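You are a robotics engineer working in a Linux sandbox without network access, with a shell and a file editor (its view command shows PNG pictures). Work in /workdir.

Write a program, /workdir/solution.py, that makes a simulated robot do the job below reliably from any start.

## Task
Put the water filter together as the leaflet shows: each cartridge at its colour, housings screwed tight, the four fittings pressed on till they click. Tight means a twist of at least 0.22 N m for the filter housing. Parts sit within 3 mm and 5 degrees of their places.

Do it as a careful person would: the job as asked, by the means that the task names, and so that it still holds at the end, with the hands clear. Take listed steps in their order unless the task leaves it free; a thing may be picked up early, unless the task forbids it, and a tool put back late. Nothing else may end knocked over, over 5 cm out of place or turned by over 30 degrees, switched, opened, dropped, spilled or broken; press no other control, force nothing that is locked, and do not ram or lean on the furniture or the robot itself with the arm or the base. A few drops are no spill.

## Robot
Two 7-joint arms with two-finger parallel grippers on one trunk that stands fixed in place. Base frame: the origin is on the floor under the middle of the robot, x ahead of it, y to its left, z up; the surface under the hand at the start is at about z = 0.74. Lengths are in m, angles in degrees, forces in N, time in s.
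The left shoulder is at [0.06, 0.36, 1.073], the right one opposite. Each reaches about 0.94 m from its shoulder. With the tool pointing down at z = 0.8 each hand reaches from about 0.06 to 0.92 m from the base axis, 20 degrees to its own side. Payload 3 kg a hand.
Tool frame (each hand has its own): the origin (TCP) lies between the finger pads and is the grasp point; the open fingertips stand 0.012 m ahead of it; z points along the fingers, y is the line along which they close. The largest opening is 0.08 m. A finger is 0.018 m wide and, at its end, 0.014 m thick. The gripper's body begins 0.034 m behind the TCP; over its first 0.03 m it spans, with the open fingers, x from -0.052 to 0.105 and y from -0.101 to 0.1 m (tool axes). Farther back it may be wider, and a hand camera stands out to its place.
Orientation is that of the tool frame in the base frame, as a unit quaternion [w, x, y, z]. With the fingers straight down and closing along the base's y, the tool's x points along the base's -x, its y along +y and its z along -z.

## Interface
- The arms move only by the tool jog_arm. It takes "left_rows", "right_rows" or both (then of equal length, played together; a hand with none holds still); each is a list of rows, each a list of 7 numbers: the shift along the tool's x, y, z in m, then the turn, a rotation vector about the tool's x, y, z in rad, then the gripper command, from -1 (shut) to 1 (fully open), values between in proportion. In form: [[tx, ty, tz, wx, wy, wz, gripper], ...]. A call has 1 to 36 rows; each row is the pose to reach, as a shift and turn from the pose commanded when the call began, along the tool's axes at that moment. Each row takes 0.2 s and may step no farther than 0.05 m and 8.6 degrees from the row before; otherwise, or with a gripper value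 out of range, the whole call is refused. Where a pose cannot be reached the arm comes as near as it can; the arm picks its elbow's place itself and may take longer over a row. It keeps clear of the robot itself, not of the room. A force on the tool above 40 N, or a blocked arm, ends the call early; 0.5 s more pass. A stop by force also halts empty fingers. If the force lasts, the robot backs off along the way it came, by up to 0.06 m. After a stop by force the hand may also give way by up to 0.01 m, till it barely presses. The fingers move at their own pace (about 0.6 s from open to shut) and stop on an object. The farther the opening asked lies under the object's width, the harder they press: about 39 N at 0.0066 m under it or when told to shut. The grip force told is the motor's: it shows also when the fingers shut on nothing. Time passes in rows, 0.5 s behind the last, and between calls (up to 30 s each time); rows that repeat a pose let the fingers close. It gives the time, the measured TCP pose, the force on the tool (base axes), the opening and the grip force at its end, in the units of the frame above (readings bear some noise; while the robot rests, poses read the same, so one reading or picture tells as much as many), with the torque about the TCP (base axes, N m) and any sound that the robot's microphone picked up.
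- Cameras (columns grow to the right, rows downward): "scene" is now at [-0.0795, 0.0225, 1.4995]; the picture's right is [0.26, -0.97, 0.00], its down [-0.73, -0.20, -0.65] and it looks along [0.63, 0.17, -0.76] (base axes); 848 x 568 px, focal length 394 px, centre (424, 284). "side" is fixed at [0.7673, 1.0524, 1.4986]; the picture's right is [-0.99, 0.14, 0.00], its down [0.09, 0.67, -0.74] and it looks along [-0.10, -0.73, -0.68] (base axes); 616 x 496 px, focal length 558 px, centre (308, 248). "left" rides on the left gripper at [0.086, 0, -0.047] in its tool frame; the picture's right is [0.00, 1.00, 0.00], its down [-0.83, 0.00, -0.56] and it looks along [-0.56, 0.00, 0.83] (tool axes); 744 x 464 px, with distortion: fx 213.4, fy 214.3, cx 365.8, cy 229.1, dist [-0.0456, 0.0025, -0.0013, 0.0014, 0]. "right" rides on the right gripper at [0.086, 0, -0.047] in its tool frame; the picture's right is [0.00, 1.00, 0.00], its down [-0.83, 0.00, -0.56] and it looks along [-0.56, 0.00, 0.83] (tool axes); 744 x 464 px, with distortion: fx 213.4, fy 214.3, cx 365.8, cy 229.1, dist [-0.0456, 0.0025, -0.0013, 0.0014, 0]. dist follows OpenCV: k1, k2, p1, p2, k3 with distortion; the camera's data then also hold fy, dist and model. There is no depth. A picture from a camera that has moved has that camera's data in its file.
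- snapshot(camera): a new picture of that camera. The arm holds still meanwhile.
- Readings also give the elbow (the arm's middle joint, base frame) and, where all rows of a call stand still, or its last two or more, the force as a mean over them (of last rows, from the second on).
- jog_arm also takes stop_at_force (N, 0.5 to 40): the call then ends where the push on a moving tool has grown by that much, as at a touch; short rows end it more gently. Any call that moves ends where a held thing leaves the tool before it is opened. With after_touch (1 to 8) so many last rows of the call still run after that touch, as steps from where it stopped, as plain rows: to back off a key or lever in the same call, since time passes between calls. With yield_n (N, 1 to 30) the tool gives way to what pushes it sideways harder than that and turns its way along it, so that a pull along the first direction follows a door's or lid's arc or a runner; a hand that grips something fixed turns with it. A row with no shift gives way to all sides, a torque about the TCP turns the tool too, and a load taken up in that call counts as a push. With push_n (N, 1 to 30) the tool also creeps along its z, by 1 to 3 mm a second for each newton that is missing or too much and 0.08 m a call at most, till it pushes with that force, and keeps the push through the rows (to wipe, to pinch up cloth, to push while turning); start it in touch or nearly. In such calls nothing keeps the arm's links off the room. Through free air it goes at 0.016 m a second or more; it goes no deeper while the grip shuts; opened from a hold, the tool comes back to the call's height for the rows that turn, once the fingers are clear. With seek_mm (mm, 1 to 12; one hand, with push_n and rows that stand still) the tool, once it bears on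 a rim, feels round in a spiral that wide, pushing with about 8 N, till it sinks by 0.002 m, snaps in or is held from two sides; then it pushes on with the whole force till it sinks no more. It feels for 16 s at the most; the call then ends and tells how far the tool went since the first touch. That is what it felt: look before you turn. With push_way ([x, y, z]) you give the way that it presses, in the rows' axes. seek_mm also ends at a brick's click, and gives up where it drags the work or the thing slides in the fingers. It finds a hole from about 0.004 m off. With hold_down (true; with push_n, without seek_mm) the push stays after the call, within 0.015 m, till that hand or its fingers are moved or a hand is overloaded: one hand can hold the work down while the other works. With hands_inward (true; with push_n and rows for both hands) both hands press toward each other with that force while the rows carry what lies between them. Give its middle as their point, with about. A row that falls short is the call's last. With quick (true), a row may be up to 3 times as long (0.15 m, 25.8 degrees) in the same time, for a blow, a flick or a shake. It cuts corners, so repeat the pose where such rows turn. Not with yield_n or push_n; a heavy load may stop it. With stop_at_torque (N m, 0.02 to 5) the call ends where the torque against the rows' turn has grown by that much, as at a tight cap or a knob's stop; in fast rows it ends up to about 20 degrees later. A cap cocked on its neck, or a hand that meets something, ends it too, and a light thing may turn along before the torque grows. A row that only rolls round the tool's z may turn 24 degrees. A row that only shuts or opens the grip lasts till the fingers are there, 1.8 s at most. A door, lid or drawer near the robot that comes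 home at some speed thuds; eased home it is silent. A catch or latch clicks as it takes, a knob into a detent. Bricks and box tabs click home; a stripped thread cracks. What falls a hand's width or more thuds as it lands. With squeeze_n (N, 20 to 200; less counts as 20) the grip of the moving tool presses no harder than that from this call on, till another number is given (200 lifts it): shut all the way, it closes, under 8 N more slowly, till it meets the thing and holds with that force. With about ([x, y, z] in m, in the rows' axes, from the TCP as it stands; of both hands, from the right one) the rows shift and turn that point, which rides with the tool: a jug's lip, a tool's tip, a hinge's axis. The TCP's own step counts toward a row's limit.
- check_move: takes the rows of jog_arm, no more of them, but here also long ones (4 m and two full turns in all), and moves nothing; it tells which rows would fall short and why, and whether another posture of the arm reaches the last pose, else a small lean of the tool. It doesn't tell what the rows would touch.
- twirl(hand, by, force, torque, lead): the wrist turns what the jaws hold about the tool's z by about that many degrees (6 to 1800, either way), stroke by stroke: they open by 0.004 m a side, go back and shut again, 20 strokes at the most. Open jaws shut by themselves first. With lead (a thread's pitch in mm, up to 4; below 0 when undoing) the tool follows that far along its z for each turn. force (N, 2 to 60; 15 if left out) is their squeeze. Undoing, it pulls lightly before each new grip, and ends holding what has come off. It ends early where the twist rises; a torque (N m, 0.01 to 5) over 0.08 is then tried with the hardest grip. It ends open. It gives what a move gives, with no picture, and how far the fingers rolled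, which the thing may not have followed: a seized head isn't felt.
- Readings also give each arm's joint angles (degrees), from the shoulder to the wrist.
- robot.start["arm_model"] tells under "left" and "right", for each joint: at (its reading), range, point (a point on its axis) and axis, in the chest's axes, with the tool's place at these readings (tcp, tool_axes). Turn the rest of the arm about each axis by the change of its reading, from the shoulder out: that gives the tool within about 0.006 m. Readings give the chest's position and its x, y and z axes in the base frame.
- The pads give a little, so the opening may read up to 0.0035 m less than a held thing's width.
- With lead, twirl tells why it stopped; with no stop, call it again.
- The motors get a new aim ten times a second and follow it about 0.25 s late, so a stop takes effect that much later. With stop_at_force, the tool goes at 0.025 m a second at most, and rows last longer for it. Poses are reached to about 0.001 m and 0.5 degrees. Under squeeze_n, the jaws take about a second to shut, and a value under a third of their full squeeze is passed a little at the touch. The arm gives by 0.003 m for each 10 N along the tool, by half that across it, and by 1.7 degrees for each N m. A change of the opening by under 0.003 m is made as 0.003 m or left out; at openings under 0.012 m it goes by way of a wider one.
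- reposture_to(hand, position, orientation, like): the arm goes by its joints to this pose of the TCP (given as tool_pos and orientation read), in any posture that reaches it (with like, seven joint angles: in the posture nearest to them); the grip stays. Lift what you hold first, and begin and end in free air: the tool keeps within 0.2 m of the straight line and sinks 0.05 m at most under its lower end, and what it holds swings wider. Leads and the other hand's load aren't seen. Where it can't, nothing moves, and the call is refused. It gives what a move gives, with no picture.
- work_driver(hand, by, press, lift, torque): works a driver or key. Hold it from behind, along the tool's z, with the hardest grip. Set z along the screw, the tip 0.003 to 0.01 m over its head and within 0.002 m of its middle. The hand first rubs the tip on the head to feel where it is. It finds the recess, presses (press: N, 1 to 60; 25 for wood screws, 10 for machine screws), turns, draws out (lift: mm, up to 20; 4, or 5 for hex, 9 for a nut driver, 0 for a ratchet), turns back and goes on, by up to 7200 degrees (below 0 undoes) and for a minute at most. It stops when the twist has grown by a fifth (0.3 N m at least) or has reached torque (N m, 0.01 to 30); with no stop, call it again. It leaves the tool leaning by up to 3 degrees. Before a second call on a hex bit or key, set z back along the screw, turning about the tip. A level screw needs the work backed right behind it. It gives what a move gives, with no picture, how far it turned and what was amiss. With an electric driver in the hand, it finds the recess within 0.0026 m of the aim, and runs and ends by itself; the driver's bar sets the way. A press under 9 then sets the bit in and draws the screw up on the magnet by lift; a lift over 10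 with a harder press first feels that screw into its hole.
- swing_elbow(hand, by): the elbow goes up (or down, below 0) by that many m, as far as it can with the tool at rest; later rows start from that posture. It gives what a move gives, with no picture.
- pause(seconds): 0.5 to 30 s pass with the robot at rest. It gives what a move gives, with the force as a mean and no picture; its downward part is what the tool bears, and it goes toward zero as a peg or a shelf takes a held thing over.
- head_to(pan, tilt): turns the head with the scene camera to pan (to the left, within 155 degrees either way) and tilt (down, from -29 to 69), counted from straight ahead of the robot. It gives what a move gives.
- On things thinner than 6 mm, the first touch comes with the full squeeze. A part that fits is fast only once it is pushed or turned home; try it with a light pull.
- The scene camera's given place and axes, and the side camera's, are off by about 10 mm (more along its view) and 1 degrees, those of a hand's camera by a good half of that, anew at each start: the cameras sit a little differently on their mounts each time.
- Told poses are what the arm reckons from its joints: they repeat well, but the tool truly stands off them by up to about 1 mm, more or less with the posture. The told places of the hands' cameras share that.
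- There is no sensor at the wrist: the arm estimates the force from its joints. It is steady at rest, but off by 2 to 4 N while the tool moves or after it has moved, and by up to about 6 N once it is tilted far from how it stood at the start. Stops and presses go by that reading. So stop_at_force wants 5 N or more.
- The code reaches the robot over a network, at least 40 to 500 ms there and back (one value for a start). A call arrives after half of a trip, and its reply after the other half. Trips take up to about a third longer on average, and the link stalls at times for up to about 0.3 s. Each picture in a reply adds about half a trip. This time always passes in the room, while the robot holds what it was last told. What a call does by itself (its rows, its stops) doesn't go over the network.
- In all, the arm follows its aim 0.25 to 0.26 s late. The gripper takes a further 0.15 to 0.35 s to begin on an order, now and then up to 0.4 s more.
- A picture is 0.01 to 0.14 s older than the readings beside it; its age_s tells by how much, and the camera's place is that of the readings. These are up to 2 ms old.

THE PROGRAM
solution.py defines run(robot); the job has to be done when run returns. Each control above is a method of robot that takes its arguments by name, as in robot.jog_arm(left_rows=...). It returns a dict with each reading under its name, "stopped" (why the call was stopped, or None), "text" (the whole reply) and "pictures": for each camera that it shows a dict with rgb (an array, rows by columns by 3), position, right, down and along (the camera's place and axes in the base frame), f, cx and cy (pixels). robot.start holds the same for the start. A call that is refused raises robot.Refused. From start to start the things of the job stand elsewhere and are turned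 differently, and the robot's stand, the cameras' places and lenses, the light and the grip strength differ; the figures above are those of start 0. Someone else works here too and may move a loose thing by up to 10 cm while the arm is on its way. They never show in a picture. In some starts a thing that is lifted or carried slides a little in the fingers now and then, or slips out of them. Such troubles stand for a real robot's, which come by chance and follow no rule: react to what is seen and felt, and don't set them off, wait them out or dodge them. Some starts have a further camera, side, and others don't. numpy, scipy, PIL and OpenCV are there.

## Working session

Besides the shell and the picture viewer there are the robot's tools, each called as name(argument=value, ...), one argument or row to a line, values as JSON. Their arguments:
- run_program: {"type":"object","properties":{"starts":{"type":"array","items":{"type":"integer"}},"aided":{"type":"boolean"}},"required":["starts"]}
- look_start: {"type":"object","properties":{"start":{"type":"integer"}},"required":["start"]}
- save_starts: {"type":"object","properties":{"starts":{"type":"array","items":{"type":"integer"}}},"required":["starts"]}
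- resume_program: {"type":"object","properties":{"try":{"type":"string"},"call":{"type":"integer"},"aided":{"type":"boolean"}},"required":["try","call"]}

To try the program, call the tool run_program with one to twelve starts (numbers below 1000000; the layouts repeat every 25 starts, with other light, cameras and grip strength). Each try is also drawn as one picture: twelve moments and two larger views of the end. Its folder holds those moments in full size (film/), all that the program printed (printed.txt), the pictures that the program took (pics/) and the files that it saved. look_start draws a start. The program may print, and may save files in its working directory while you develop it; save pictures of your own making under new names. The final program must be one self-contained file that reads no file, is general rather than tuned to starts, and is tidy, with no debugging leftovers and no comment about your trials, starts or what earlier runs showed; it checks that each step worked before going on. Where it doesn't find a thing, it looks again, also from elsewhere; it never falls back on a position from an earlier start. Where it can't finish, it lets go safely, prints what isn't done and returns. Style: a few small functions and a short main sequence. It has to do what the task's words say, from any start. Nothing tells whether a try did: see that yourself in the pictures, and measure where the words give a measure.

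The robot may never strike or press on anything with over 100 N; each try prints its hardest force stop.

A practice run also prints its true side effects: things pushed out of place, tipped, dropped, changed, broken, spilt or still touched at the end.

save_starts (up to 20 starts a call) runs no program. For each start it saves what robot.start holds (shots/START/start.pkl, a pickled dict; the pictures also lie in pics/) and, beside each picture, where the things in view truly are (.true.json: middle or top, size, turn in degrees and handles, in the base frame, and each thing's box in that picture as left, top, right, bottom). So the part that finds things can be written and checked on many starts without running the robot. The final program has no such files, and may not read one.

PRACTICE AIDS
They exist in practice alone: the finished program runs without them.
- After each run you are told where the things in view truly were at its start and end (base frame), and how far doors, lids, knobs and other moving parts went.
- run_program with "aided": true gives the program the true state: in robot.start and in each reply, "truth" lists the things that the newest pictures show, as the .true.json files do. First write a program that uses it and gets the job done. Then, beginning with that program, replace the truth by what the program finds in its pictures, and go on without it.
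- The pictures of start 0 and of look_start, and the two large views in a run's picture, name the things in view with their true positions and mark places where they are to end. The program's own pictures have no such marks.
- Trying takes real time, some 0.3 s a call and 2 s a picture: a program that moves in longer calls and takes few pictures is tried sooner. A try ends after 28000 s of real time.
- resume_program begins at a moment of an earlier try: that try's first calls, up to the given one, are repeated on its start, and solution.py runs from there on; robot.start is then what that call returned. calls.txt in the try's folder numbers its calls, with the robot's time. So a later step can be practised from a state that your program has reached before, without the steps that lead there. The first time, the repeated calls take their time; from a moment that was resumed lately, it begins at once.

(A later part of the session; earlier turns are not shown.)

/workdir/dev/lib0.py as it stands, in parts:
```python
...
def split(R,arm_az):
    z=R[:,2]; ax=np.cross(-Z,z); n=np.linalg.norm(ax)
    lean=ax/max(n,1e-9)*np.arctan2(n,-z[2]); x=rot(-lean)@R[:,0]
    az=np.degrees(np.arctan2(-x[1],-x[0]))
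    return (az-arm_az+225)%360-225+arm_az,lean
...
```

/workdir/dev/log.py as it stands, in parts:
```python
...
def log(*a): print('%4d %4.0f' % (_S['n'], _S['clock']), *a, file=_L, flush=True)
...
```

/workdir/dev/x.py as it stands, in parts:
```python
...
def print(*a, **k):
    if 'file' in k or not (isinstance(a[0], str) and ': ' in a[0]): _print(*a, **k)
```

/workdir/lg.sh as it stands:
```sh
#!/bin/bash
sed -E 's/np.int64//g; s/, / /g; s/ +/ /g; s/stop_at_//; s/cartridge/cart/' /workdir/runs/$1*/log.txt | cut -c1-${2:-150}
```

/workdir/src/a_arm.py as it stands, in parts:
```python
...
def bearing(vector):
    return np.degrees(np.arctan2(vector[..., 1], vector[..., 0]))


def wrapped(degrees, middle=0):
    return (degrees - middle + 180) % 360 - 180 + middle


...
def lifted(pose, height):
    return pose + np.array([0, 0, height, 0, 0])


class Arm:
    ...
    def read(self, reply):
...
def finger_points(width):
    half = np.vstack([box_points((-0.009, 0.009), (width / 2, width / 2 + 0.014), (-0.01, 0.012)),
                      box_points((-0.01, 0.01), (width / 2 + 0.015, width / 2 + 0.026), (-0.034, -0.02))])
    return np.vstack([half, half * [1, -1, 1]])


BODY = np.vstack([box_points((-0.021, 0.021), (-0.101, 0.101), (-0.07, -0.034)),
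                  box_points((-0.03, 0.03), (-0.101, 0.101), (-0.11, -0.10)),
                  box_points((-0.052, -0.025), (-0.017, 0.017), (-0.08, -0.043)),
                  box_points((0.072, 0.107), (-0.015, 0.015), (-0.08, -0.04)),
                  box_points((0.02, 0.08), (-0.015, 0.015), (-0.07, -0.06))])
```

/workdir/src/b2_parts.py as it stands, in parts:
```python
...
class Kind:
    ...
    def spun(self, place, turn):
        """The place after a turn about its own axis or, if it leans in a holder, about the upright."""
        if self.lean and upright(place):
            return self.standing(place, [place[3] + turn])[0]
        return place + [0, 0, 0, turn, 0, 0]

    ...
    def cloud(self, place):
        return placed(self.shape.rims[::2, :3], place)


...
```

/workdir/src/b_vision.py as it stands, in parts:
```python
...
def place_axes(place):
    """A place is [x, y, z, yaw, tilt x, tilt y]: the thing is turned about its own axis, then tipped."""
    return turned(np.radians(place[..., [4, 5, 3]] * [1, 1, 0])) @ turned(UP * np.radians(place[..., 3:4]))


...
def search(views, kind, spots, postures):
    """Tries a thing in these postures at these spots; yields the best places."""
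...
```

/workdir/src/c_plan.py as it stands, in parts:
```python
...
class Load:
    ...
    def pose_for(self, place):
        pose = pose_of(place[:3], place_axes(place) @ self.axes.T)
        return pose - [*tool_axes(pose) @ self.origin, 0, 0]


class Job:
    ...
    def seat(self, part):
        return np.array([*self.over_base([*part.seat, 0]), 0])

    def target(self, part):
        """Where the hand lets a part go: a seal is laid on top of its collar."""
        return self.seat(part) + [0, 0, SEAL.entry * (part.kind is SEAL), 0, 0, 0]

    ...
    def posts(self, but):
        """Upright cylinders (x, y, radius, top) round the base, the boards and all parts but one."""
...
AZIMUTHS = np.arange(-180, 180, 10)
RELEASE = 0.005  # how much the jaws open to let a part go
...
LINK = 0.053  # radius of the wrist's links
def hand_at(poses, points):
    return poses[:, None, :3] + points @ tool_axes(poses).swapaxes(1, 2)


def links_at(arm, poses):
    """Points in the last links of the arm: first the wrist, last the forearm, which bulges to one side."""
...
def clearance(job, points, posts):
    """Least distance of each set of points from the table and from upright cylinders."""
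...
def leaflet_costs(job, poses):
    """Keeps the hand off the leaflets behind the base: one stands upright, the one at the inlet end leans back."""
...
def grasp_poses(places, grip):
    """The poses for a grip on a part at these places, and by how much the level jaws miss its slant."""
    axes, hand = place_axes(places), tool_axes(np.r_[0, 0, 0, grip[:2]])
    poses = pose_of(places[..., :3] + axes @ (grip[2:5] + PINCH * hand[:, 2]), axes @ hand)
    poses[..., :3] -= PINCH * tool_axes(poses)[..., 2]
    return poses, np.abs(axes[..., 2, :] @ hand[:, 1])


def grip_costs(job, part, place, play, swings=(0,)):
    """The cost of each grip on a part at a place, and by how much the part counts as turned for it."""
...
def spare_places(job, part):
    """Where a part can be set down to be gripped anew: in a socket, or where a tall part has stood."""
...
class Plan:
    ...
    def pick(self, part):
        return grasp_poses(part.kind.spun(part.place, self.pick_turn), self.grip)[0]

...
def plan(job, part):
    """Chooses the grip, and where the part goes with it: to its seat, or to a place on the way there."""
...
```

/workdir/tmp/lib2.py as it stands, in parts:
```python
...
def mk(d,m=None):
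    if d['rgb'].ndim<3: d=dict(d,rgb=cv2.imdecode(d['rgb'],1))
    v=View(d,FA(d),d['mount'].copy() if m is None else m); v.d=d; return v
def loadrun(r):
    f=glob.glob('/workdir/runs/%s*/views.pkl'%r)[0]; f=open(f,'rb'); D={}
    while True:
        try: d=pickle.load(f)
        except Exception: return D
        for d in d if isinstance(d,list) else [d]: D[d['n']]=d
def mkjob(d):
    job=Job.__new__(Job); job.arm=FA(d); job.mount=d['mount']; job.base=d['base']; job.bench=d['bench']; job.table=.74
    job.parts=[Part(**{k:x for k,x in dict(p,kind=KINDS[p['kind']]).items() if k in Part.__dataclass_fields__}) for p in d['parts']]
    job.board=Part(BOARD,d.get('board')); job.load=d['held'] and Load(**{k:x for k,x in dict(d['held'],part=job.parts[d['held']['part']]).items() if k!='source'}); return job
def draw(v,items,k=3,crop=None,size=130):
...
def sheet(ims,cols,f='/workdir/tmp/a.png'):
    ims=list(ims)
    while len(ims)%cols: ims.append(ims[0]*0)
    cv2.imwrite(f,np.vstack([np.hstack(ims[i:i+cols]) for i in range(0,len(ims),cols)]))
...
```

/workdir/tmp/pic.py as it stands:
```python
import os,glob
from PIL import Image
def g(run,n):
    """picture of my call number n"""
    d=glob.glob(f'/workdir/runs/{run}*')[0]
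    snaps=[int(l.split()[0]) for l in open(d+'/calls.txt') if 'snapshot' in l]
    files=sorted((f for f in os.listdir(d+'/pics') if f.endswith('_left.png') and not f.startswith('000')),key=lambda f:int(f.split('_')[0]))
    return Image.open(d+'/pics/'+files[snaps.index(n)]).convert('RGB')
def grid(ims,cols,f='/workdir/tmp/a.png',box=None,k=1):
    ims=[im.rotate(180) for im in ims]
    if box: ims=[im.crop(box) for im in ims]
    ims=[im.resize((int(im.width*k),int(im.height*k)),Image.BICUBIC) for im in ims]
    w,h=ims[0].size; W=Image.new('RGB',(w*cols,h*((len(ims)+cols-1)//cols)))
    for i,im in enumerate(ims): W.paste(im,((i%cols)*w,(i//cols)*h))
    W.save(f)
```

```bash
cd /workdir; cat > tmp/nr.py <<'E'
"""collects the first 'no room' state of each part"""
exec(open('tmp/lib2.py').read())
import re
C=[]
for f in sorted(glob.glob('runs/038*/log.txt')):
    r=f.split('/')[1]; D=None; 
    for sec in open(f).read().split('===== ')[1:]:
        m=re.search(r'\n *(\d+) +\d+ +found \[([^\]]*)\][^\n]*\n[^\n]*no room',sec)
        if not m: continue
        D=D or loadrun(r); n=int(m.group(1)); d=D[n]; place=np.array(m.group(2).split(),float)
        idx=[i for i,p in enumerate(d['parts']) if p['kind']==d['part'] and p['lost'] and p['seat'] is not None][-1]
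        C.append((r,n,idx,place,[D[k] for k in D if k<=n][-3:]))
pickle.dump(C,open('tmp/noroom.pkl','wb')); ims=[]
for r,n,idx,place,ds in C:
    d=ds[0]; job=mkjob(d); part=job.parts[idx]; v=mk(d); c=part.kind.cloud(place).mean(0)
    t=min(d['truth'],key=lambda t:np.linalg.norm(t['centre']-c))
    print(len(ims),r[-2:],n,part.kind.name,place,'base frame',((c-job.base[:3])@place_axes(job.base)).round(3),t['name'],((c-t['centre'])*1000).round(),t['tilt'])
    ims.append(draw(v,[(part.kind.shape,place)],1.5,c,190))
sheet(ims,5)
E
python tmp/nr.py
```

```text
0 26 336 seal [ 0.7247  0.3478  0.7874  0.     -2.      1.    ] base frame [0.088 0.001 0.013] housing seal [ 1.  1. -1.] 1
1 26 555 green cartridge [   0.6378    0.2984    0.8128  120.     -110.      -73.    ] base frame [0.001 0.065 0.009] mineral cartridge [ 0.  0. -0.] 48
2 26 699 black cartridge [  0.704    0.425    0.7589   0.      66.     -62.    ] base frame [ 0.086  0.069 -0.016] carbon cartridge [ 0.  0. -1.] 90
3 26 1010 housing [  0.5948   0.3192   0.7631  48.     -49.      51.    ] base frame [0.035 0.073 0.009] filter housing [9. 7. 5.] 109
4 26 1294 housing [  0.4815   0.2182   0.7664 144.     -61.     -65.    ] base frame [-0.171  0.151 -0.007] filter housing [-4.  5. -1.] 91
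5 26 1804 knob [  0.5455   0.1839   0.78   240.      70.     -39.    ] base frame [-0.166  0.022  0.008] tap knob [-1. -4. -2.] 0
6 26 1975 spout [  0.7826   0.2893   0.7546 110.      36.     -75.    ] base frame [ 0.022 -0.041 -0.009] filter base [47. -8. -0.] 0
7 27 1005 knob [  0.5056   0.1894   0.786   48.     -76.      74.    ] base frame [-0.159  0.023  0.008] tap knob [ 3.  2. -2.] 0
8 28 520 yellow cartridge [  0.7423   0.3226   0.7685 128.     -77.     -62.    ] base frame [ 0.087  0.003 -0.012] housing seal [ -3.   1. -14.] 0
9 28 1994 spout [  0.7263   0.418    0.7568 130.      46.     -62.    ] base frame [ 0.085  0.042 -0.002] housing seal [-30.  29.  -4.] 0
10 33 144 yellow cartridge [  0.6656   0.4526   0.7591   0.     -59.     -68.    ] base frame [ 0.121  0.159 -0.015] sediment cartridge [-0. -1.  0.] 90
11 33 1298 green cartridge [  0.5798   0.3039   0.7651   0.     -56.     -68.    ] base frame [-0.05   0.137 -0.007] mineral cartridge [-1. -1. -0.] 88
12 33 1553 housing [  0.4975  -0.1027   0.8128 104.     -85.     -21.    ] base frame [-0.389 -0.04   0.041] filter housing [ 13. -45.  21.] 0
13 33 2298 knob [  0.6198   0.3378   0.7525 136.     -58.     -60.    ] base frame [ 0.015  0.07  -0.02 ] tap knob [-5.  2.  2.] 90
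14 33 2459 spout [  0.5074   0.177    0.7591 405.      56.      68.    ] base frame [-0.172 -0.023 -0.014] spout [ 31. -65.  -6.] 98
15 35 865 knob [  0.5087   0.2057   0.7839 312.      77.      59.    ] base frame [-0.163  0.019  0.008] tap knob [ 2. -4. -2.] 0
16 35 1206 spout [   0.4092    0.0897    0.7686  182.     -106.        4.    ] base frame [-0.263  0.067 -0.025] spout [-3. 15.  1.] 94
17 37 304 black cartridge [  0.6226   0.4034   0.7588 232.      70.     -59.    ] base frame [ 0.005  0.097 -0.016] carbon cartridge [ 1. -1. -1.] 90
18 37 816 elbow [  0.7875   0.5835   0.7535 182.     -83.     -14.    ] base frame [ 0.321  0.101 -0.018] inlet elbow [ 2.  4. -0.] 90
19 40 696 stopper [  0.712    0.4499   0.7476 336.      40.      79.    ] base frame [ 0.168  0.073 -0.026] drain stopper [ 2. -1. -1.] 90
20 42 770 elbow [  0.7086   0.5488   0.7682 268.      29.     109.    ] base frame [ 0.238  0.147 -0.015] inlet elbow [ 6.  1. -2.] 113
```

View /workdir/tmp/a.png

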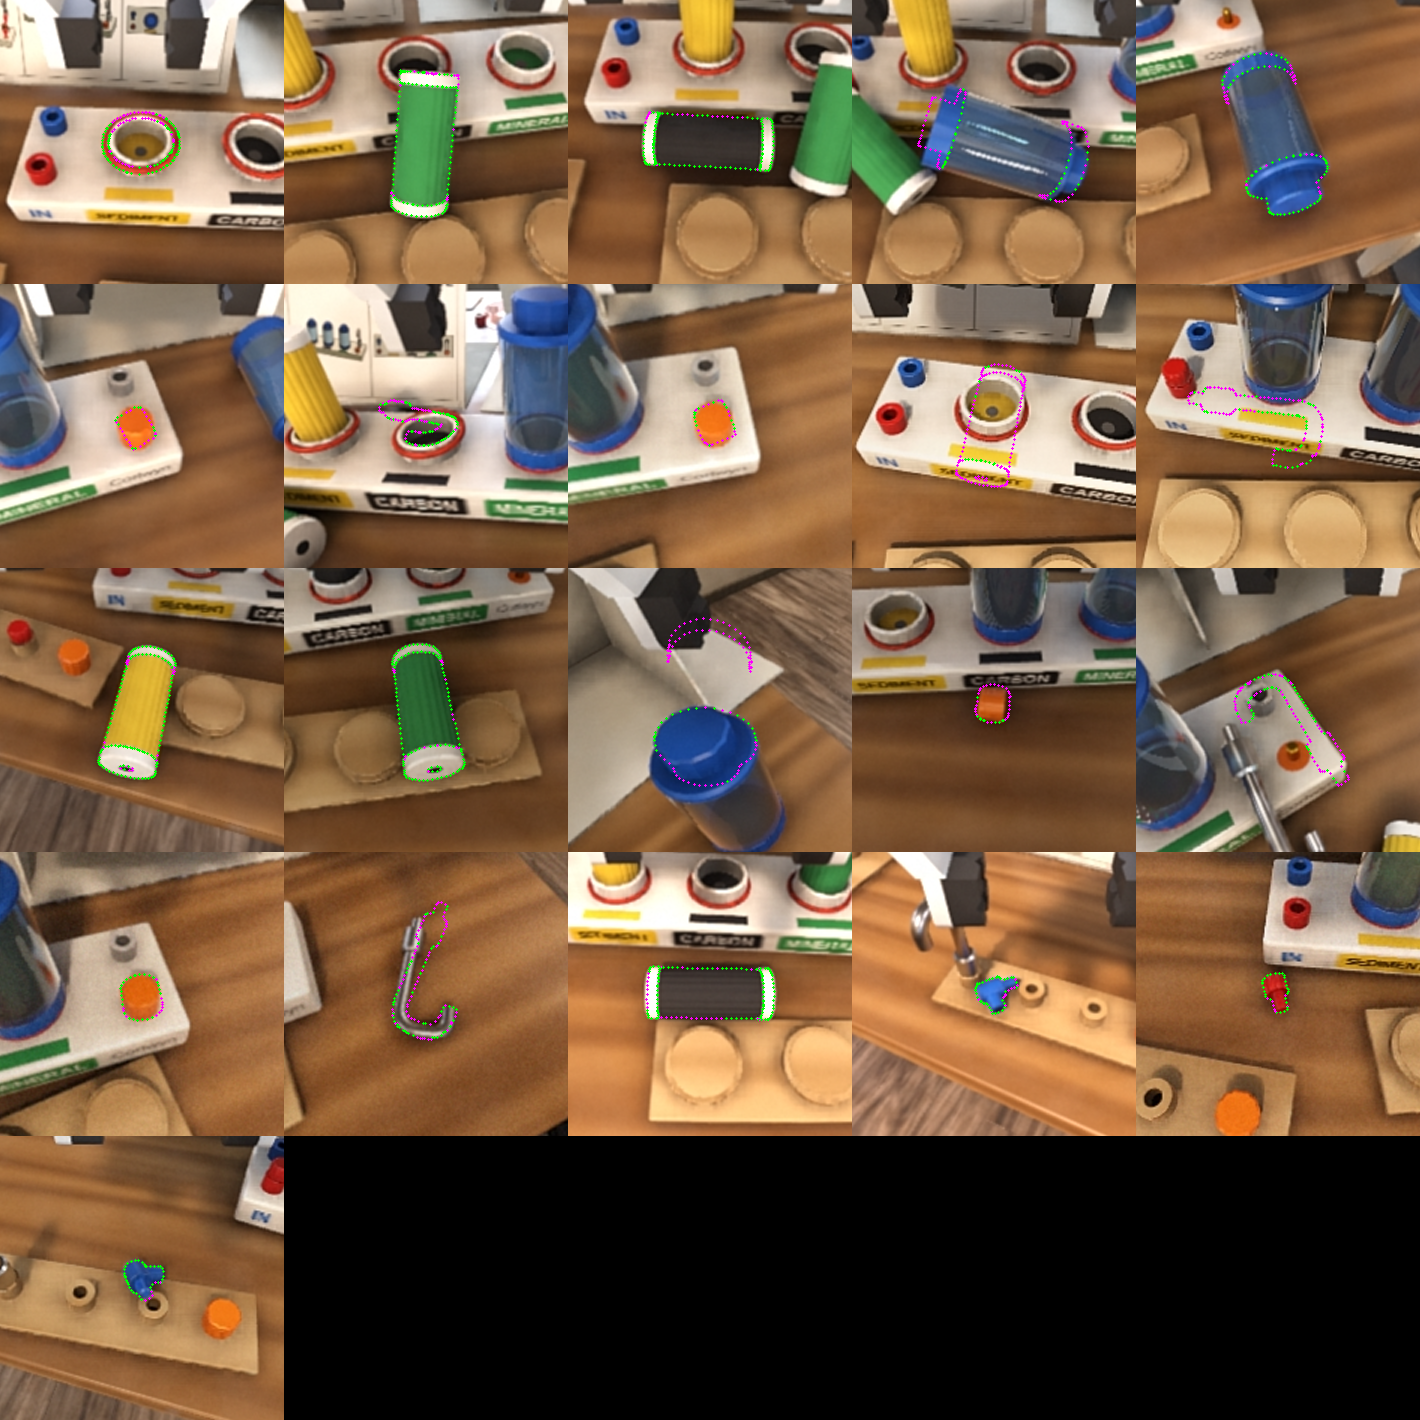

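```bash
cd /workdir; cat > tmp/nr2.py <<'E'
exec(open('tmp/lib2.py').read())
C=pickle.load(open('tmp/noroom.pkl','rb'))
for i in map(int,sys.argv[1:]):
    r,n,idx,place,ds=C[i]; job=mkjob(ds[-1]); part=job.parts[idx]; part.place=place; part.lost=False; kind=part.kind
    t0=time.time(); pick,turns=grip_costs(job,part,place,kind.play); put=grip_costs(job,part,job.target(part),RELEASE)[0]
    sp=spare_places(job,part)
    print(i,kind.name,'pick',{tuple(np.round(g[:3],3).tolist()):round(c) for g,c in zip(kind.grips,pick) if c<999},'seat pitches',[g[1] for g,c in zip(kind.grips,put) if c<999][-2:],'spots',len(sp))
    try: w=plan(job,part); print('   PLAN',w.grip,w.pick(part)[3:].round(),w.spot,'%.0fs'%(time.time()-t0))
    except Trouble as e:
      for g in np.array(kind.grips):
        turns = np.array([0]) if kind.keyed else AZIMUTHS + bearing(place[4:]) - place[3]
        poses,slant=grasp_poses(np.array([kind.spun(place,t) if t else place for t in turns]),g); fair=(slant<.35)&(np.abs(poses[:,4])<60)
        if not fair.any() or g[1] not in(50,90): continue
        P=poses[fair]; posts=job.posts(part); L=links_at(job.arm,P)
        M=np.c_[clearance(job,hand_at(P,BODY),posts),clearance(job,L,posts)-LINK,clearance(job,hand_at(P,finger_points(g[5]+kind.play)),posts),.7194-np.linalg.norm(L[:,0]-job.arm.shoulder,axis=1)]
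        k=M.min(1).argmax(); print('     ',g[:3],P[k,3:].round(),'body,link,finger,spare',(M[k]*1000).round(),'roll %.0f'%wrapped(P[k,3]-bearing(P[k,:3]-job.arm.shoulder)+45))
E
python tmp/nr2.py 1 2 3 4 10 11 17 13 16 18 19 20
```

```text
1 green cartridge pick {} seat pitches [50, 50] spots 14
      [ 0. 90.  0.] [-223.  -45.] body,link,finger,spare [ 21.  73.   6. 304.] roll -174
2 black cartridge pick {} seat pitches [50, 50] spots 27
      [ 0. 50.  0.] [-133.  -41.] body,link,finger,spare [ -4. -28. -22. 260.] roll -89
      [ 0.    50.    -0.005] [-133.  -41.] body,link,finger,spare [  1. -27. -21. 264.] roll -89
      [ 0. 90.  0.] [-133.   -1.] body,link,finger,spare [-12.  10. -21. 186.] roll -91
3 housing pick {} seat pitches [45, 50] spots 50
      [ 0. 50.  0.] [ 51. -21.] body,link,finger,spare [-14.  30.  -5. 161.] roll 94
      [ 0.    90.    -0.002] [37. 21.] body,link,finger,spare [ 11.  37.  -3. 270.] roll 82
4 housing pick {} seat pitches [45, 50] spots 64
      [ 0. 50.  0.] [-223.  -41.] body,link,finger,spare [ 26.  81.  13. 463.] roll -166
      [ 0.    90.    -0.002] [-223.    1.] body,link,finger,spare [ 21.  95.  10. 400.] roll -163
10 yellow cartridge pick {} seat pitches [50, 50] spots 11
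      [ 0. 50.  0.] [-221.  -42.] body,link,finger,spare [ 17.  71.   3. 270.] roll 169
      [ 0.    50.    -0.005] [-221.  -42.] body,link,finger,spare [ 21.  75.   8. 274.] roll 169
      [ 0. 90.  0.] [-221.   -0.] body,link,finger,spare [ 25.  91.  -8. 210.] roll 172
11 green cartridge pick {} seat pitches [50, 50] spots 39
      [ 0. 50.  0.] [-220.  -40.] body,link,finger,spare [ 22.  83.  -3. 387.] roll -175
      [ 0.    50.    -0.005] [-219.  -38.] body,link,finger,spare [ 20.  90.   2. 392.] roll -174
      [ 0. 90.  0.] [-220.    2.] body,link,finger,spare [ 20.  74.  -1. 302.] roll -172
17 black cartridge pick {} seat pitches [50, 50] spots 30
      [ 0. 50.  0.] [-130.  -43.] body,link,finger,spare [-15.   1.  -7. 325.] roll -83
      [ 0.    50.    -0.005] [-131.  -43.] body,link,finger,spare [-15.   1.  -5. 328.] roll -83
      [ 0. 90.  0.] [-130.   -2.] body,link,finger,spare [ 13.  66. -10. 266.] roll -86
13 knob pick {} seat pitches [40, 45] spots 78
      [ 0.    50.    -0.005] [-222.  -35.] body,link,finger,spare [-19.  66.   4. 301.] roll -175
      [ 0.    90.    -0.005] [-222.    7.] body,link,finger,spare [-24. -16.   1. 229.] roll -175
16 spout pick {} seat pitches [45, 50] spots 192
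      [-90.  50.  -0.] [ 87. -56.] body,link,finger,spare [-12.  40.   6. 388.] roll 163
      [-90.  90.  -0.] [ 87. -16.] body,link,finger,spare [ 13.  78.   6. 396.] roll 163
18 elbow pick {} seat pitches [35, -35] spots 180
      [-90.      50.       0.0055] [-261.  -34.] body,link,finger,spare [ -6. -16.  -7.   3.] roll 124
      [-90.      50.       0.0055] [-261.  -34.] body,link,finger,spare [ -7. -12.  -7.   6.] roll 124
      [-90.      90.       0.0055] [-261.    6.] body,link,finger,spare [-7.  2. -8. 43.] roll 124
19 stopper pick {} seat pitches [45, 50] spots 85
      [ 0. 50.  0.] [-27. -40.] body,link,finger,spare [-24.  10. -17. -15.] roll 11
      [ 0.    50.    -0.008] [-26. -40.] body,link,finger,spare [-26.  17.  -9. -12.] roll 12
      [ 0.    90.    -0.008] [-27.   2.] body,link,finger,spare [-17.  27.  -5. 122.] roll 11
20 elbow pick {} seat pitches [25, 30] spots 180
      [90.     90.      0.0055] [-20. -24.] body,link,finger,spare [ 1. 50.  0. 27.] roll 10
```

```bash
cd /workdir; ./lg.sh 038*33 130 | awk '$1>=300 && $1<=540' | grep -v "press 32" | head -20; ./lg.sh 038*33 130 | awk '$1>=300 && $1<=530' | grep "press 32" | awk '{printf "%s ", $NF}'; cat > tmp/k11.py <<'E'
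exec(open('tmp/lib2.py').read()); exec(open('tmp/pic.py').read())
D=loadrun('038_start33'); d=D[300]; job=mkjob(d); print(job.arm.pose, job.base); part=job.load.part
home=job.load.pose_for(job.seat(part))
for h in(0,.017,.03):
  P=lifted(home,h)[None]; posts=job.posts(part); L=links_at(job.arm,P)
  print(clearance(job,hand_at(P,BODY),posts),clearance(job,L,posts)-LINK, leaflet_costs(job,P), ((L[0]-job.bench[:3])@place_axes(job.bench)).round(3).tolist())
n=[k for k in D if k>300][0]
grid([g('038_start33',k) for k in(300,n)],2)
E
python tmp/k11.py
```

```text
 300 460 load ok ([0.56] 'err [-0.1 -0.2 0.8] tilt 0') 0.037 
 300 460 base ok [0.6855 0.29 0.774 53.4406] [0.52] err [-0.9 -0.2 0.0] yaw 0.4 tilt 0
 521 658 TROUBLE <run_path>.Trouble: it does not go in
 528 673 press 8 left -0.2
 534 681 base ok [0.6852 0.2901 0.774 53.1108] [0.54] err [-1.2 -0.1 0.0] yaw 0.1 tilt 0
 534 681 plan [0.0 50.0 -0.005 0.0 0.083 0.038] pick [-10.0 50.0] False 1s
 537 686 sight green cart ok [0.9443 0.5136 0.7400 -10 0 0] [0.57] err [0.3 -0.4 0.0] tilt 0
 539 688 sight green cart ok [0.9436 0.5138 0.7400 -10 0 0] [0.65] err [-0.4 -0.2 0.0] tilt 0
22.7 18.8 17.5 17.3 18.0 14.4 19.0 16.7 17.1 17.9 15.7 17.4 16.8 17.0 15.4 17.6 14.8 18.3 16.8 18.3 17.9 14.7 16.1 16.7 15.1 16.1 17.8 18.0 14.6 16.4 17.9 18.5 15.1 15.2 15.9 15.4 15.8 16.4 16.0 14.0 16.7 18.3 16.7 16.3 18.5 15.7 16.5 17.5 16.3 18.2 16.4 17.8 15.6 15.2 16.7 [  0.6295   0.2225   0.8907 -29.7584  49.9999] [ 0.686   0.2901  0.774  53.4473  0.      0.    ]
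[0.0235] [0.0498] [11.6513] [[-0.25, 0.086, 0.219], [-0.251, -0.002, 0.216], [-0.2, -0.001, 0.173], [-0.304, 0.089, 0.154], [-0.266, 0.193, 0.238], [-0.314, 0.196, 0.18]]
[0.0247] [0.0614] [11.6513] [[-0.251, 0.086, 0.234], [-0.251, -0.002, 0.233], [-0.2, -0.001, 0.19], [-0.306, 0.087, 0.169], [-0.267, 0.194, 0.249], [-0.315, 0.195, 0.192]]
[0.0311] [0.0708] [11.6513] [[-0.252, 0.086, 0.246], [-0.251, -0.002, 0.246], [-0.2, -0.001, 0.203], [-0.307, 0.086, 0.181], [-0.268, 0.194, 0.258], [-0.316, 0.194, 0.201]]
```

View /workdir/tmp/a.png

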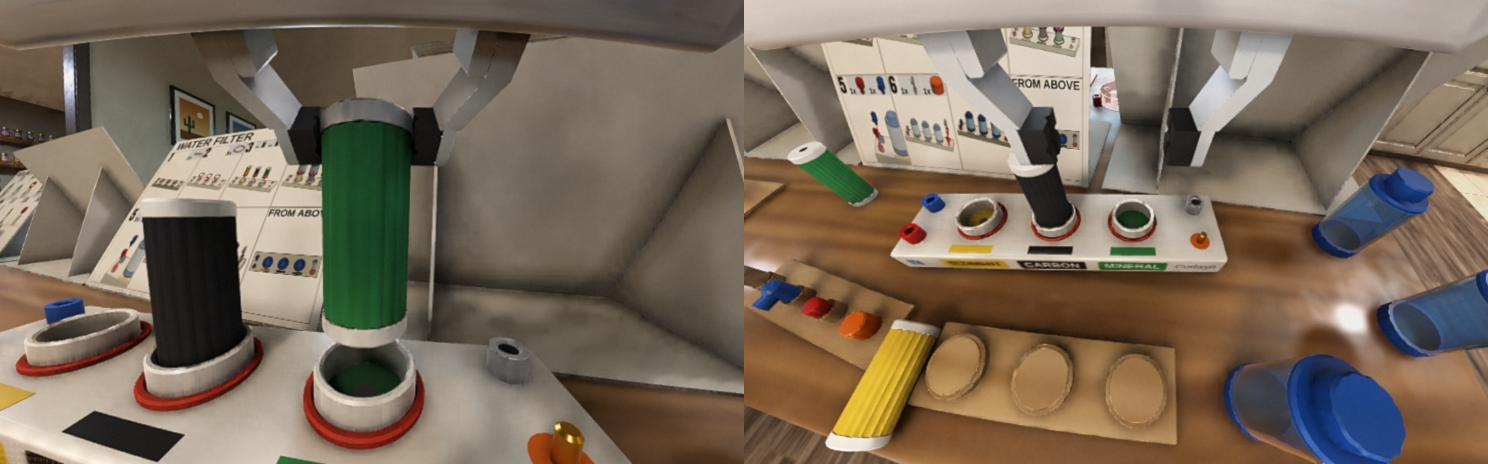

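```bash
cd /workdir && ls && wc -l src/*.py dev/*.py && cat mk.sh && cat src/a_arm.py
```

```text
dev
lf.sh
lg.sh
mk.sh
pics
runs
shots
solution.py
src
src_v1
start0
tmp
   149 src/a_arm.py
   136 src/b2_parts.py
   248 src/b_vision.py
   273 src/c_plan.py
   251 src/d_find.py
   305 src/e_steps.py
    16 dev/d1.py
    24 dev/drop.py
    13 dev/e1.py
    23 dev/e10.py
    14 dev/e11.py
    10 dev/e12.py
    20 dev/e13.py
    22 dev/e14.py
    11 dev/e15.py
    15 dev/e16.py
    35 dev/e2.py
    29 dev/e3.py
    14 dev/e4.py
    23 dev/e5.py
    16 dev/e6.py
    21 dev/e7.py
    21 dev/e8.py
    13 dev/e9.py
    24 dev/kin.py
    73 dev/lib0.py
   100 dev/log.py
     2 dev/state.py
    65 dev/vis0.py
     5 dev/x.py
    21 dev/x1.py
    15 dev/x2.py
    19 dev/x3.py
     7 dev/x4.py
    19 dev/x_ring.py
  2052 total
#!/bin/bash
cd /workdir; cat src/a_arm.py src/b_vision.py src/b2_parts.py src/c_plan.py src/d_find.py src/e_steps.py "$@" > solution.py; python -c "import ast;ast.parse(open('solution.py').read())"; wc -l solution.py
"""Assembles the water filter with the left arm and its hand camera.

A pose is [x, y, z, azimuth, pitch]: the camera faces along the azimuth and the
fingers lean that way by the pitch, so the jaws always close level.
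"""
import contextlib
import copy
import itertools
from dataclasses import dataclass

import cv2
import numpy as np
from scipy.linalg import block_diag
from scipy.ndimage import gaussian_filter1d
from scipy.spatial.transform import Rotation

UP = np.array([0.0, 0.0, 1.0])


class Trouble(Exception):
    """A step did not work."""


# ---------------------------------------------------------------- the arm

def unit(vector):
    return vector / (np.linalg.norm(vector, axis=-1, keepdims=True) + 1e-12)


def turned(vector):
    return Rotation.from_rotvec(vector).as_matrix()


def heading(degrees):
    angle = np.radians(degrees)
    return np.stack([np.cos(angle), np.sin(angle), 0 * angle], -1)


def bearing(vector):
    return np.degrees(np.arctan2(vector[..., 1], vector[..., 0]))


def wrapped(degrees, middle=0):
    return (degrees - middle + 180) % 360 - 180 + middle


def tool_axes(pose):
    ahead, side, pitch = heading(pose[..., 3]), heading(pose[..., 3] + 90), np.radians(pose[..., 4:])
    along = ahead * np.sin(pitch) - UP * np.cos(pitch)
    return np.stack([np.cross(side, along), side, along], -1)


def pose_of(position, axes):
    azimuth = bearing(axes[..., 1]) - 90
    pitch = np.degrees(np.arctan2((axes[..., 2] * heading(azimuth)).sum(-1), -axes[..., 2, 2]))
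    return np.concatenate([position, np.stack([azimuth, pitch], -1)], -1)


def lifted(pose, height):
    return pose + np.array([0, 0, height, 0, 0])


class Arm:
    """One arm. Rows count from the commanded pose, so that is tracked as `aim`."""

    def __init__(self, robot, side):
        self.robot, self.side, self.clicked = robot, side, False
        self.shoulder = np.array([0.06, 0.36 if side == "left" else -0.36, 1.073])
        self.read(robot.start)
        self.aim, self.aim_axes, self.jaws = self.position, self.axes, 1.0

    def read(self, reply):
        w, x, y, z = reply[self.side + "_orientation"]
        self.axes = Rotation.from_quat([x, y, z, w]).as_matrix()
        self.position = np.array(reply[self.side + "_tool_pos"])
        self.width = reply[self.side + "_gripper_width"]
        self.stopped = reply.get("stopped")
        for line in reply.get("text", "").splitlines():
            if line.startswith("heard") and ("snap" in line or "pop" in line):
                self.clicked = line.rfind("snap") > line.rfind("pop")

    def unwound(self, pose):
        """The same pose, with the azimuth counted in the wrist's range."""
        middle = bearing(pose[:3] - self.shoulder) - 45
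        return np.array([*pose[:3], wrapped(pose[3], middle), pose[4]])

    @property
    def pose(self):
        return self.unwound(pose_of(self.aim, self.aim_axes))

    def row(self, pose):
        turn = Rotation.from_matrix(self.aim_axes.T @ tool_axes(pose)).as_rotvec()
        return [*map(float, (pose[:3] - self.aim) @ self.aim_axes), *map(float, turn), self.jaws]

    def play(self, poses, **options):
        """One call. The aim then follows the reading, by half where they nearly agree."""
        rows = {self.side + "_rows": [self.row(pose) for pose in poses]}
        try:
            self.read(self.robot.jog_arm(**rows, **options))
        except self.robot.Refused as refusal:
            raise Trouble(refusal) from None
        goal, axes = poses[-1][:3], tool_axes(poses[-1])
        miss, tilt = self.position - goal, Rotation.from_matrix(self.axes @ axes.T).as_rotvec()
        share = 1.0 if self.stopped or np.linalg.norm(miss) > 0.0012 else 0.5
        if self.stopped and "stop_at_force" in options and np.linalg.norm(miss[:2]) < 0.004:
            miss, tilt = miss * UP, 0 * tilt  # a descent that ends at a touch stays aimed along its line
        self.aim, self.aim_axes = goal + share * miss, turned(share * tilt) @ axes

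    def move(self, *goals, speed=0.18, spin=38, **options):
        """Goes through poses in straight lines; False if it was stopped on the way."""
        way = np.array([self.pose, *map(self.unwound, goals)])
        steps = np.abs(np.diff(way, axis=0))
        times = np.cumsum([0, *np.maximum(np.linalg.norm(steps[:, :3], axis=1) / speed, steps[:, 3:].sum(1) / spin)])
        ticks = np.linspace(0, times[-1], int(times[-1] / 0.2) + 2)[1:]
        poses = [*np.transpose([np.interp(ticks, times, column) for column in way.T]), way[-1]]
        while poses:
            count = 20 if len(poses) > 22 else 22
            self.play(poses[:count], **options)
            poses = [] if self.stopped else poses[count:]
        return not self.stopped

    def go(self, *goals, **options):
        if not self.move(*goals, **options):
            raise Trouble(self.stopped)

    def grip(self, width, **options):
        self.jaws = float(np.clip(width / 0.04 - 1, -1, 1))
        self.play([self.pose], **options)
        return self.width


def box_points(*spans):
    """Points on the faces of a box, at most 12 mm apart."""
    points = np.array(list(itertools.product(*[np.linspace(a, b, int(abs(b - a) / 0.012) + 2) for a, b in spans])))
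    return points[((points == points.min(0)) | (points == points.max(0))).any(1)]


def finger_points(width):
    half = np.vstack([box_points((-0.009, 0.009), (width / 2, width / 2 + 0.014), (-0.01, 0.012)),
                      box_points((-0.01, 0.01), (width / 2 + 0.015, width / 2 + 0.026), (-0.034, -0.02))])
    return np.vstack([half, half * [1, -1, 1]])


BODY = np.vstack([box_points((-0.021, 0.021), (-0.101, 0.101), (-0.07, -0.034)),
                  box_points((-0.03, 0.03), (-0.101, 0.101), (-0.11, -0.10)),
                  box_points((-0.052, -0.025), (-0.017, 0.017), (-0.08, -0.043)),
                  box_points((0.072, 0.107), (-0.015, 0.015), (-0.08, -0.04)),
                  box_points((0.02, 0.08), (-0.015, 0.015), (-0.07, -0.06))])
```

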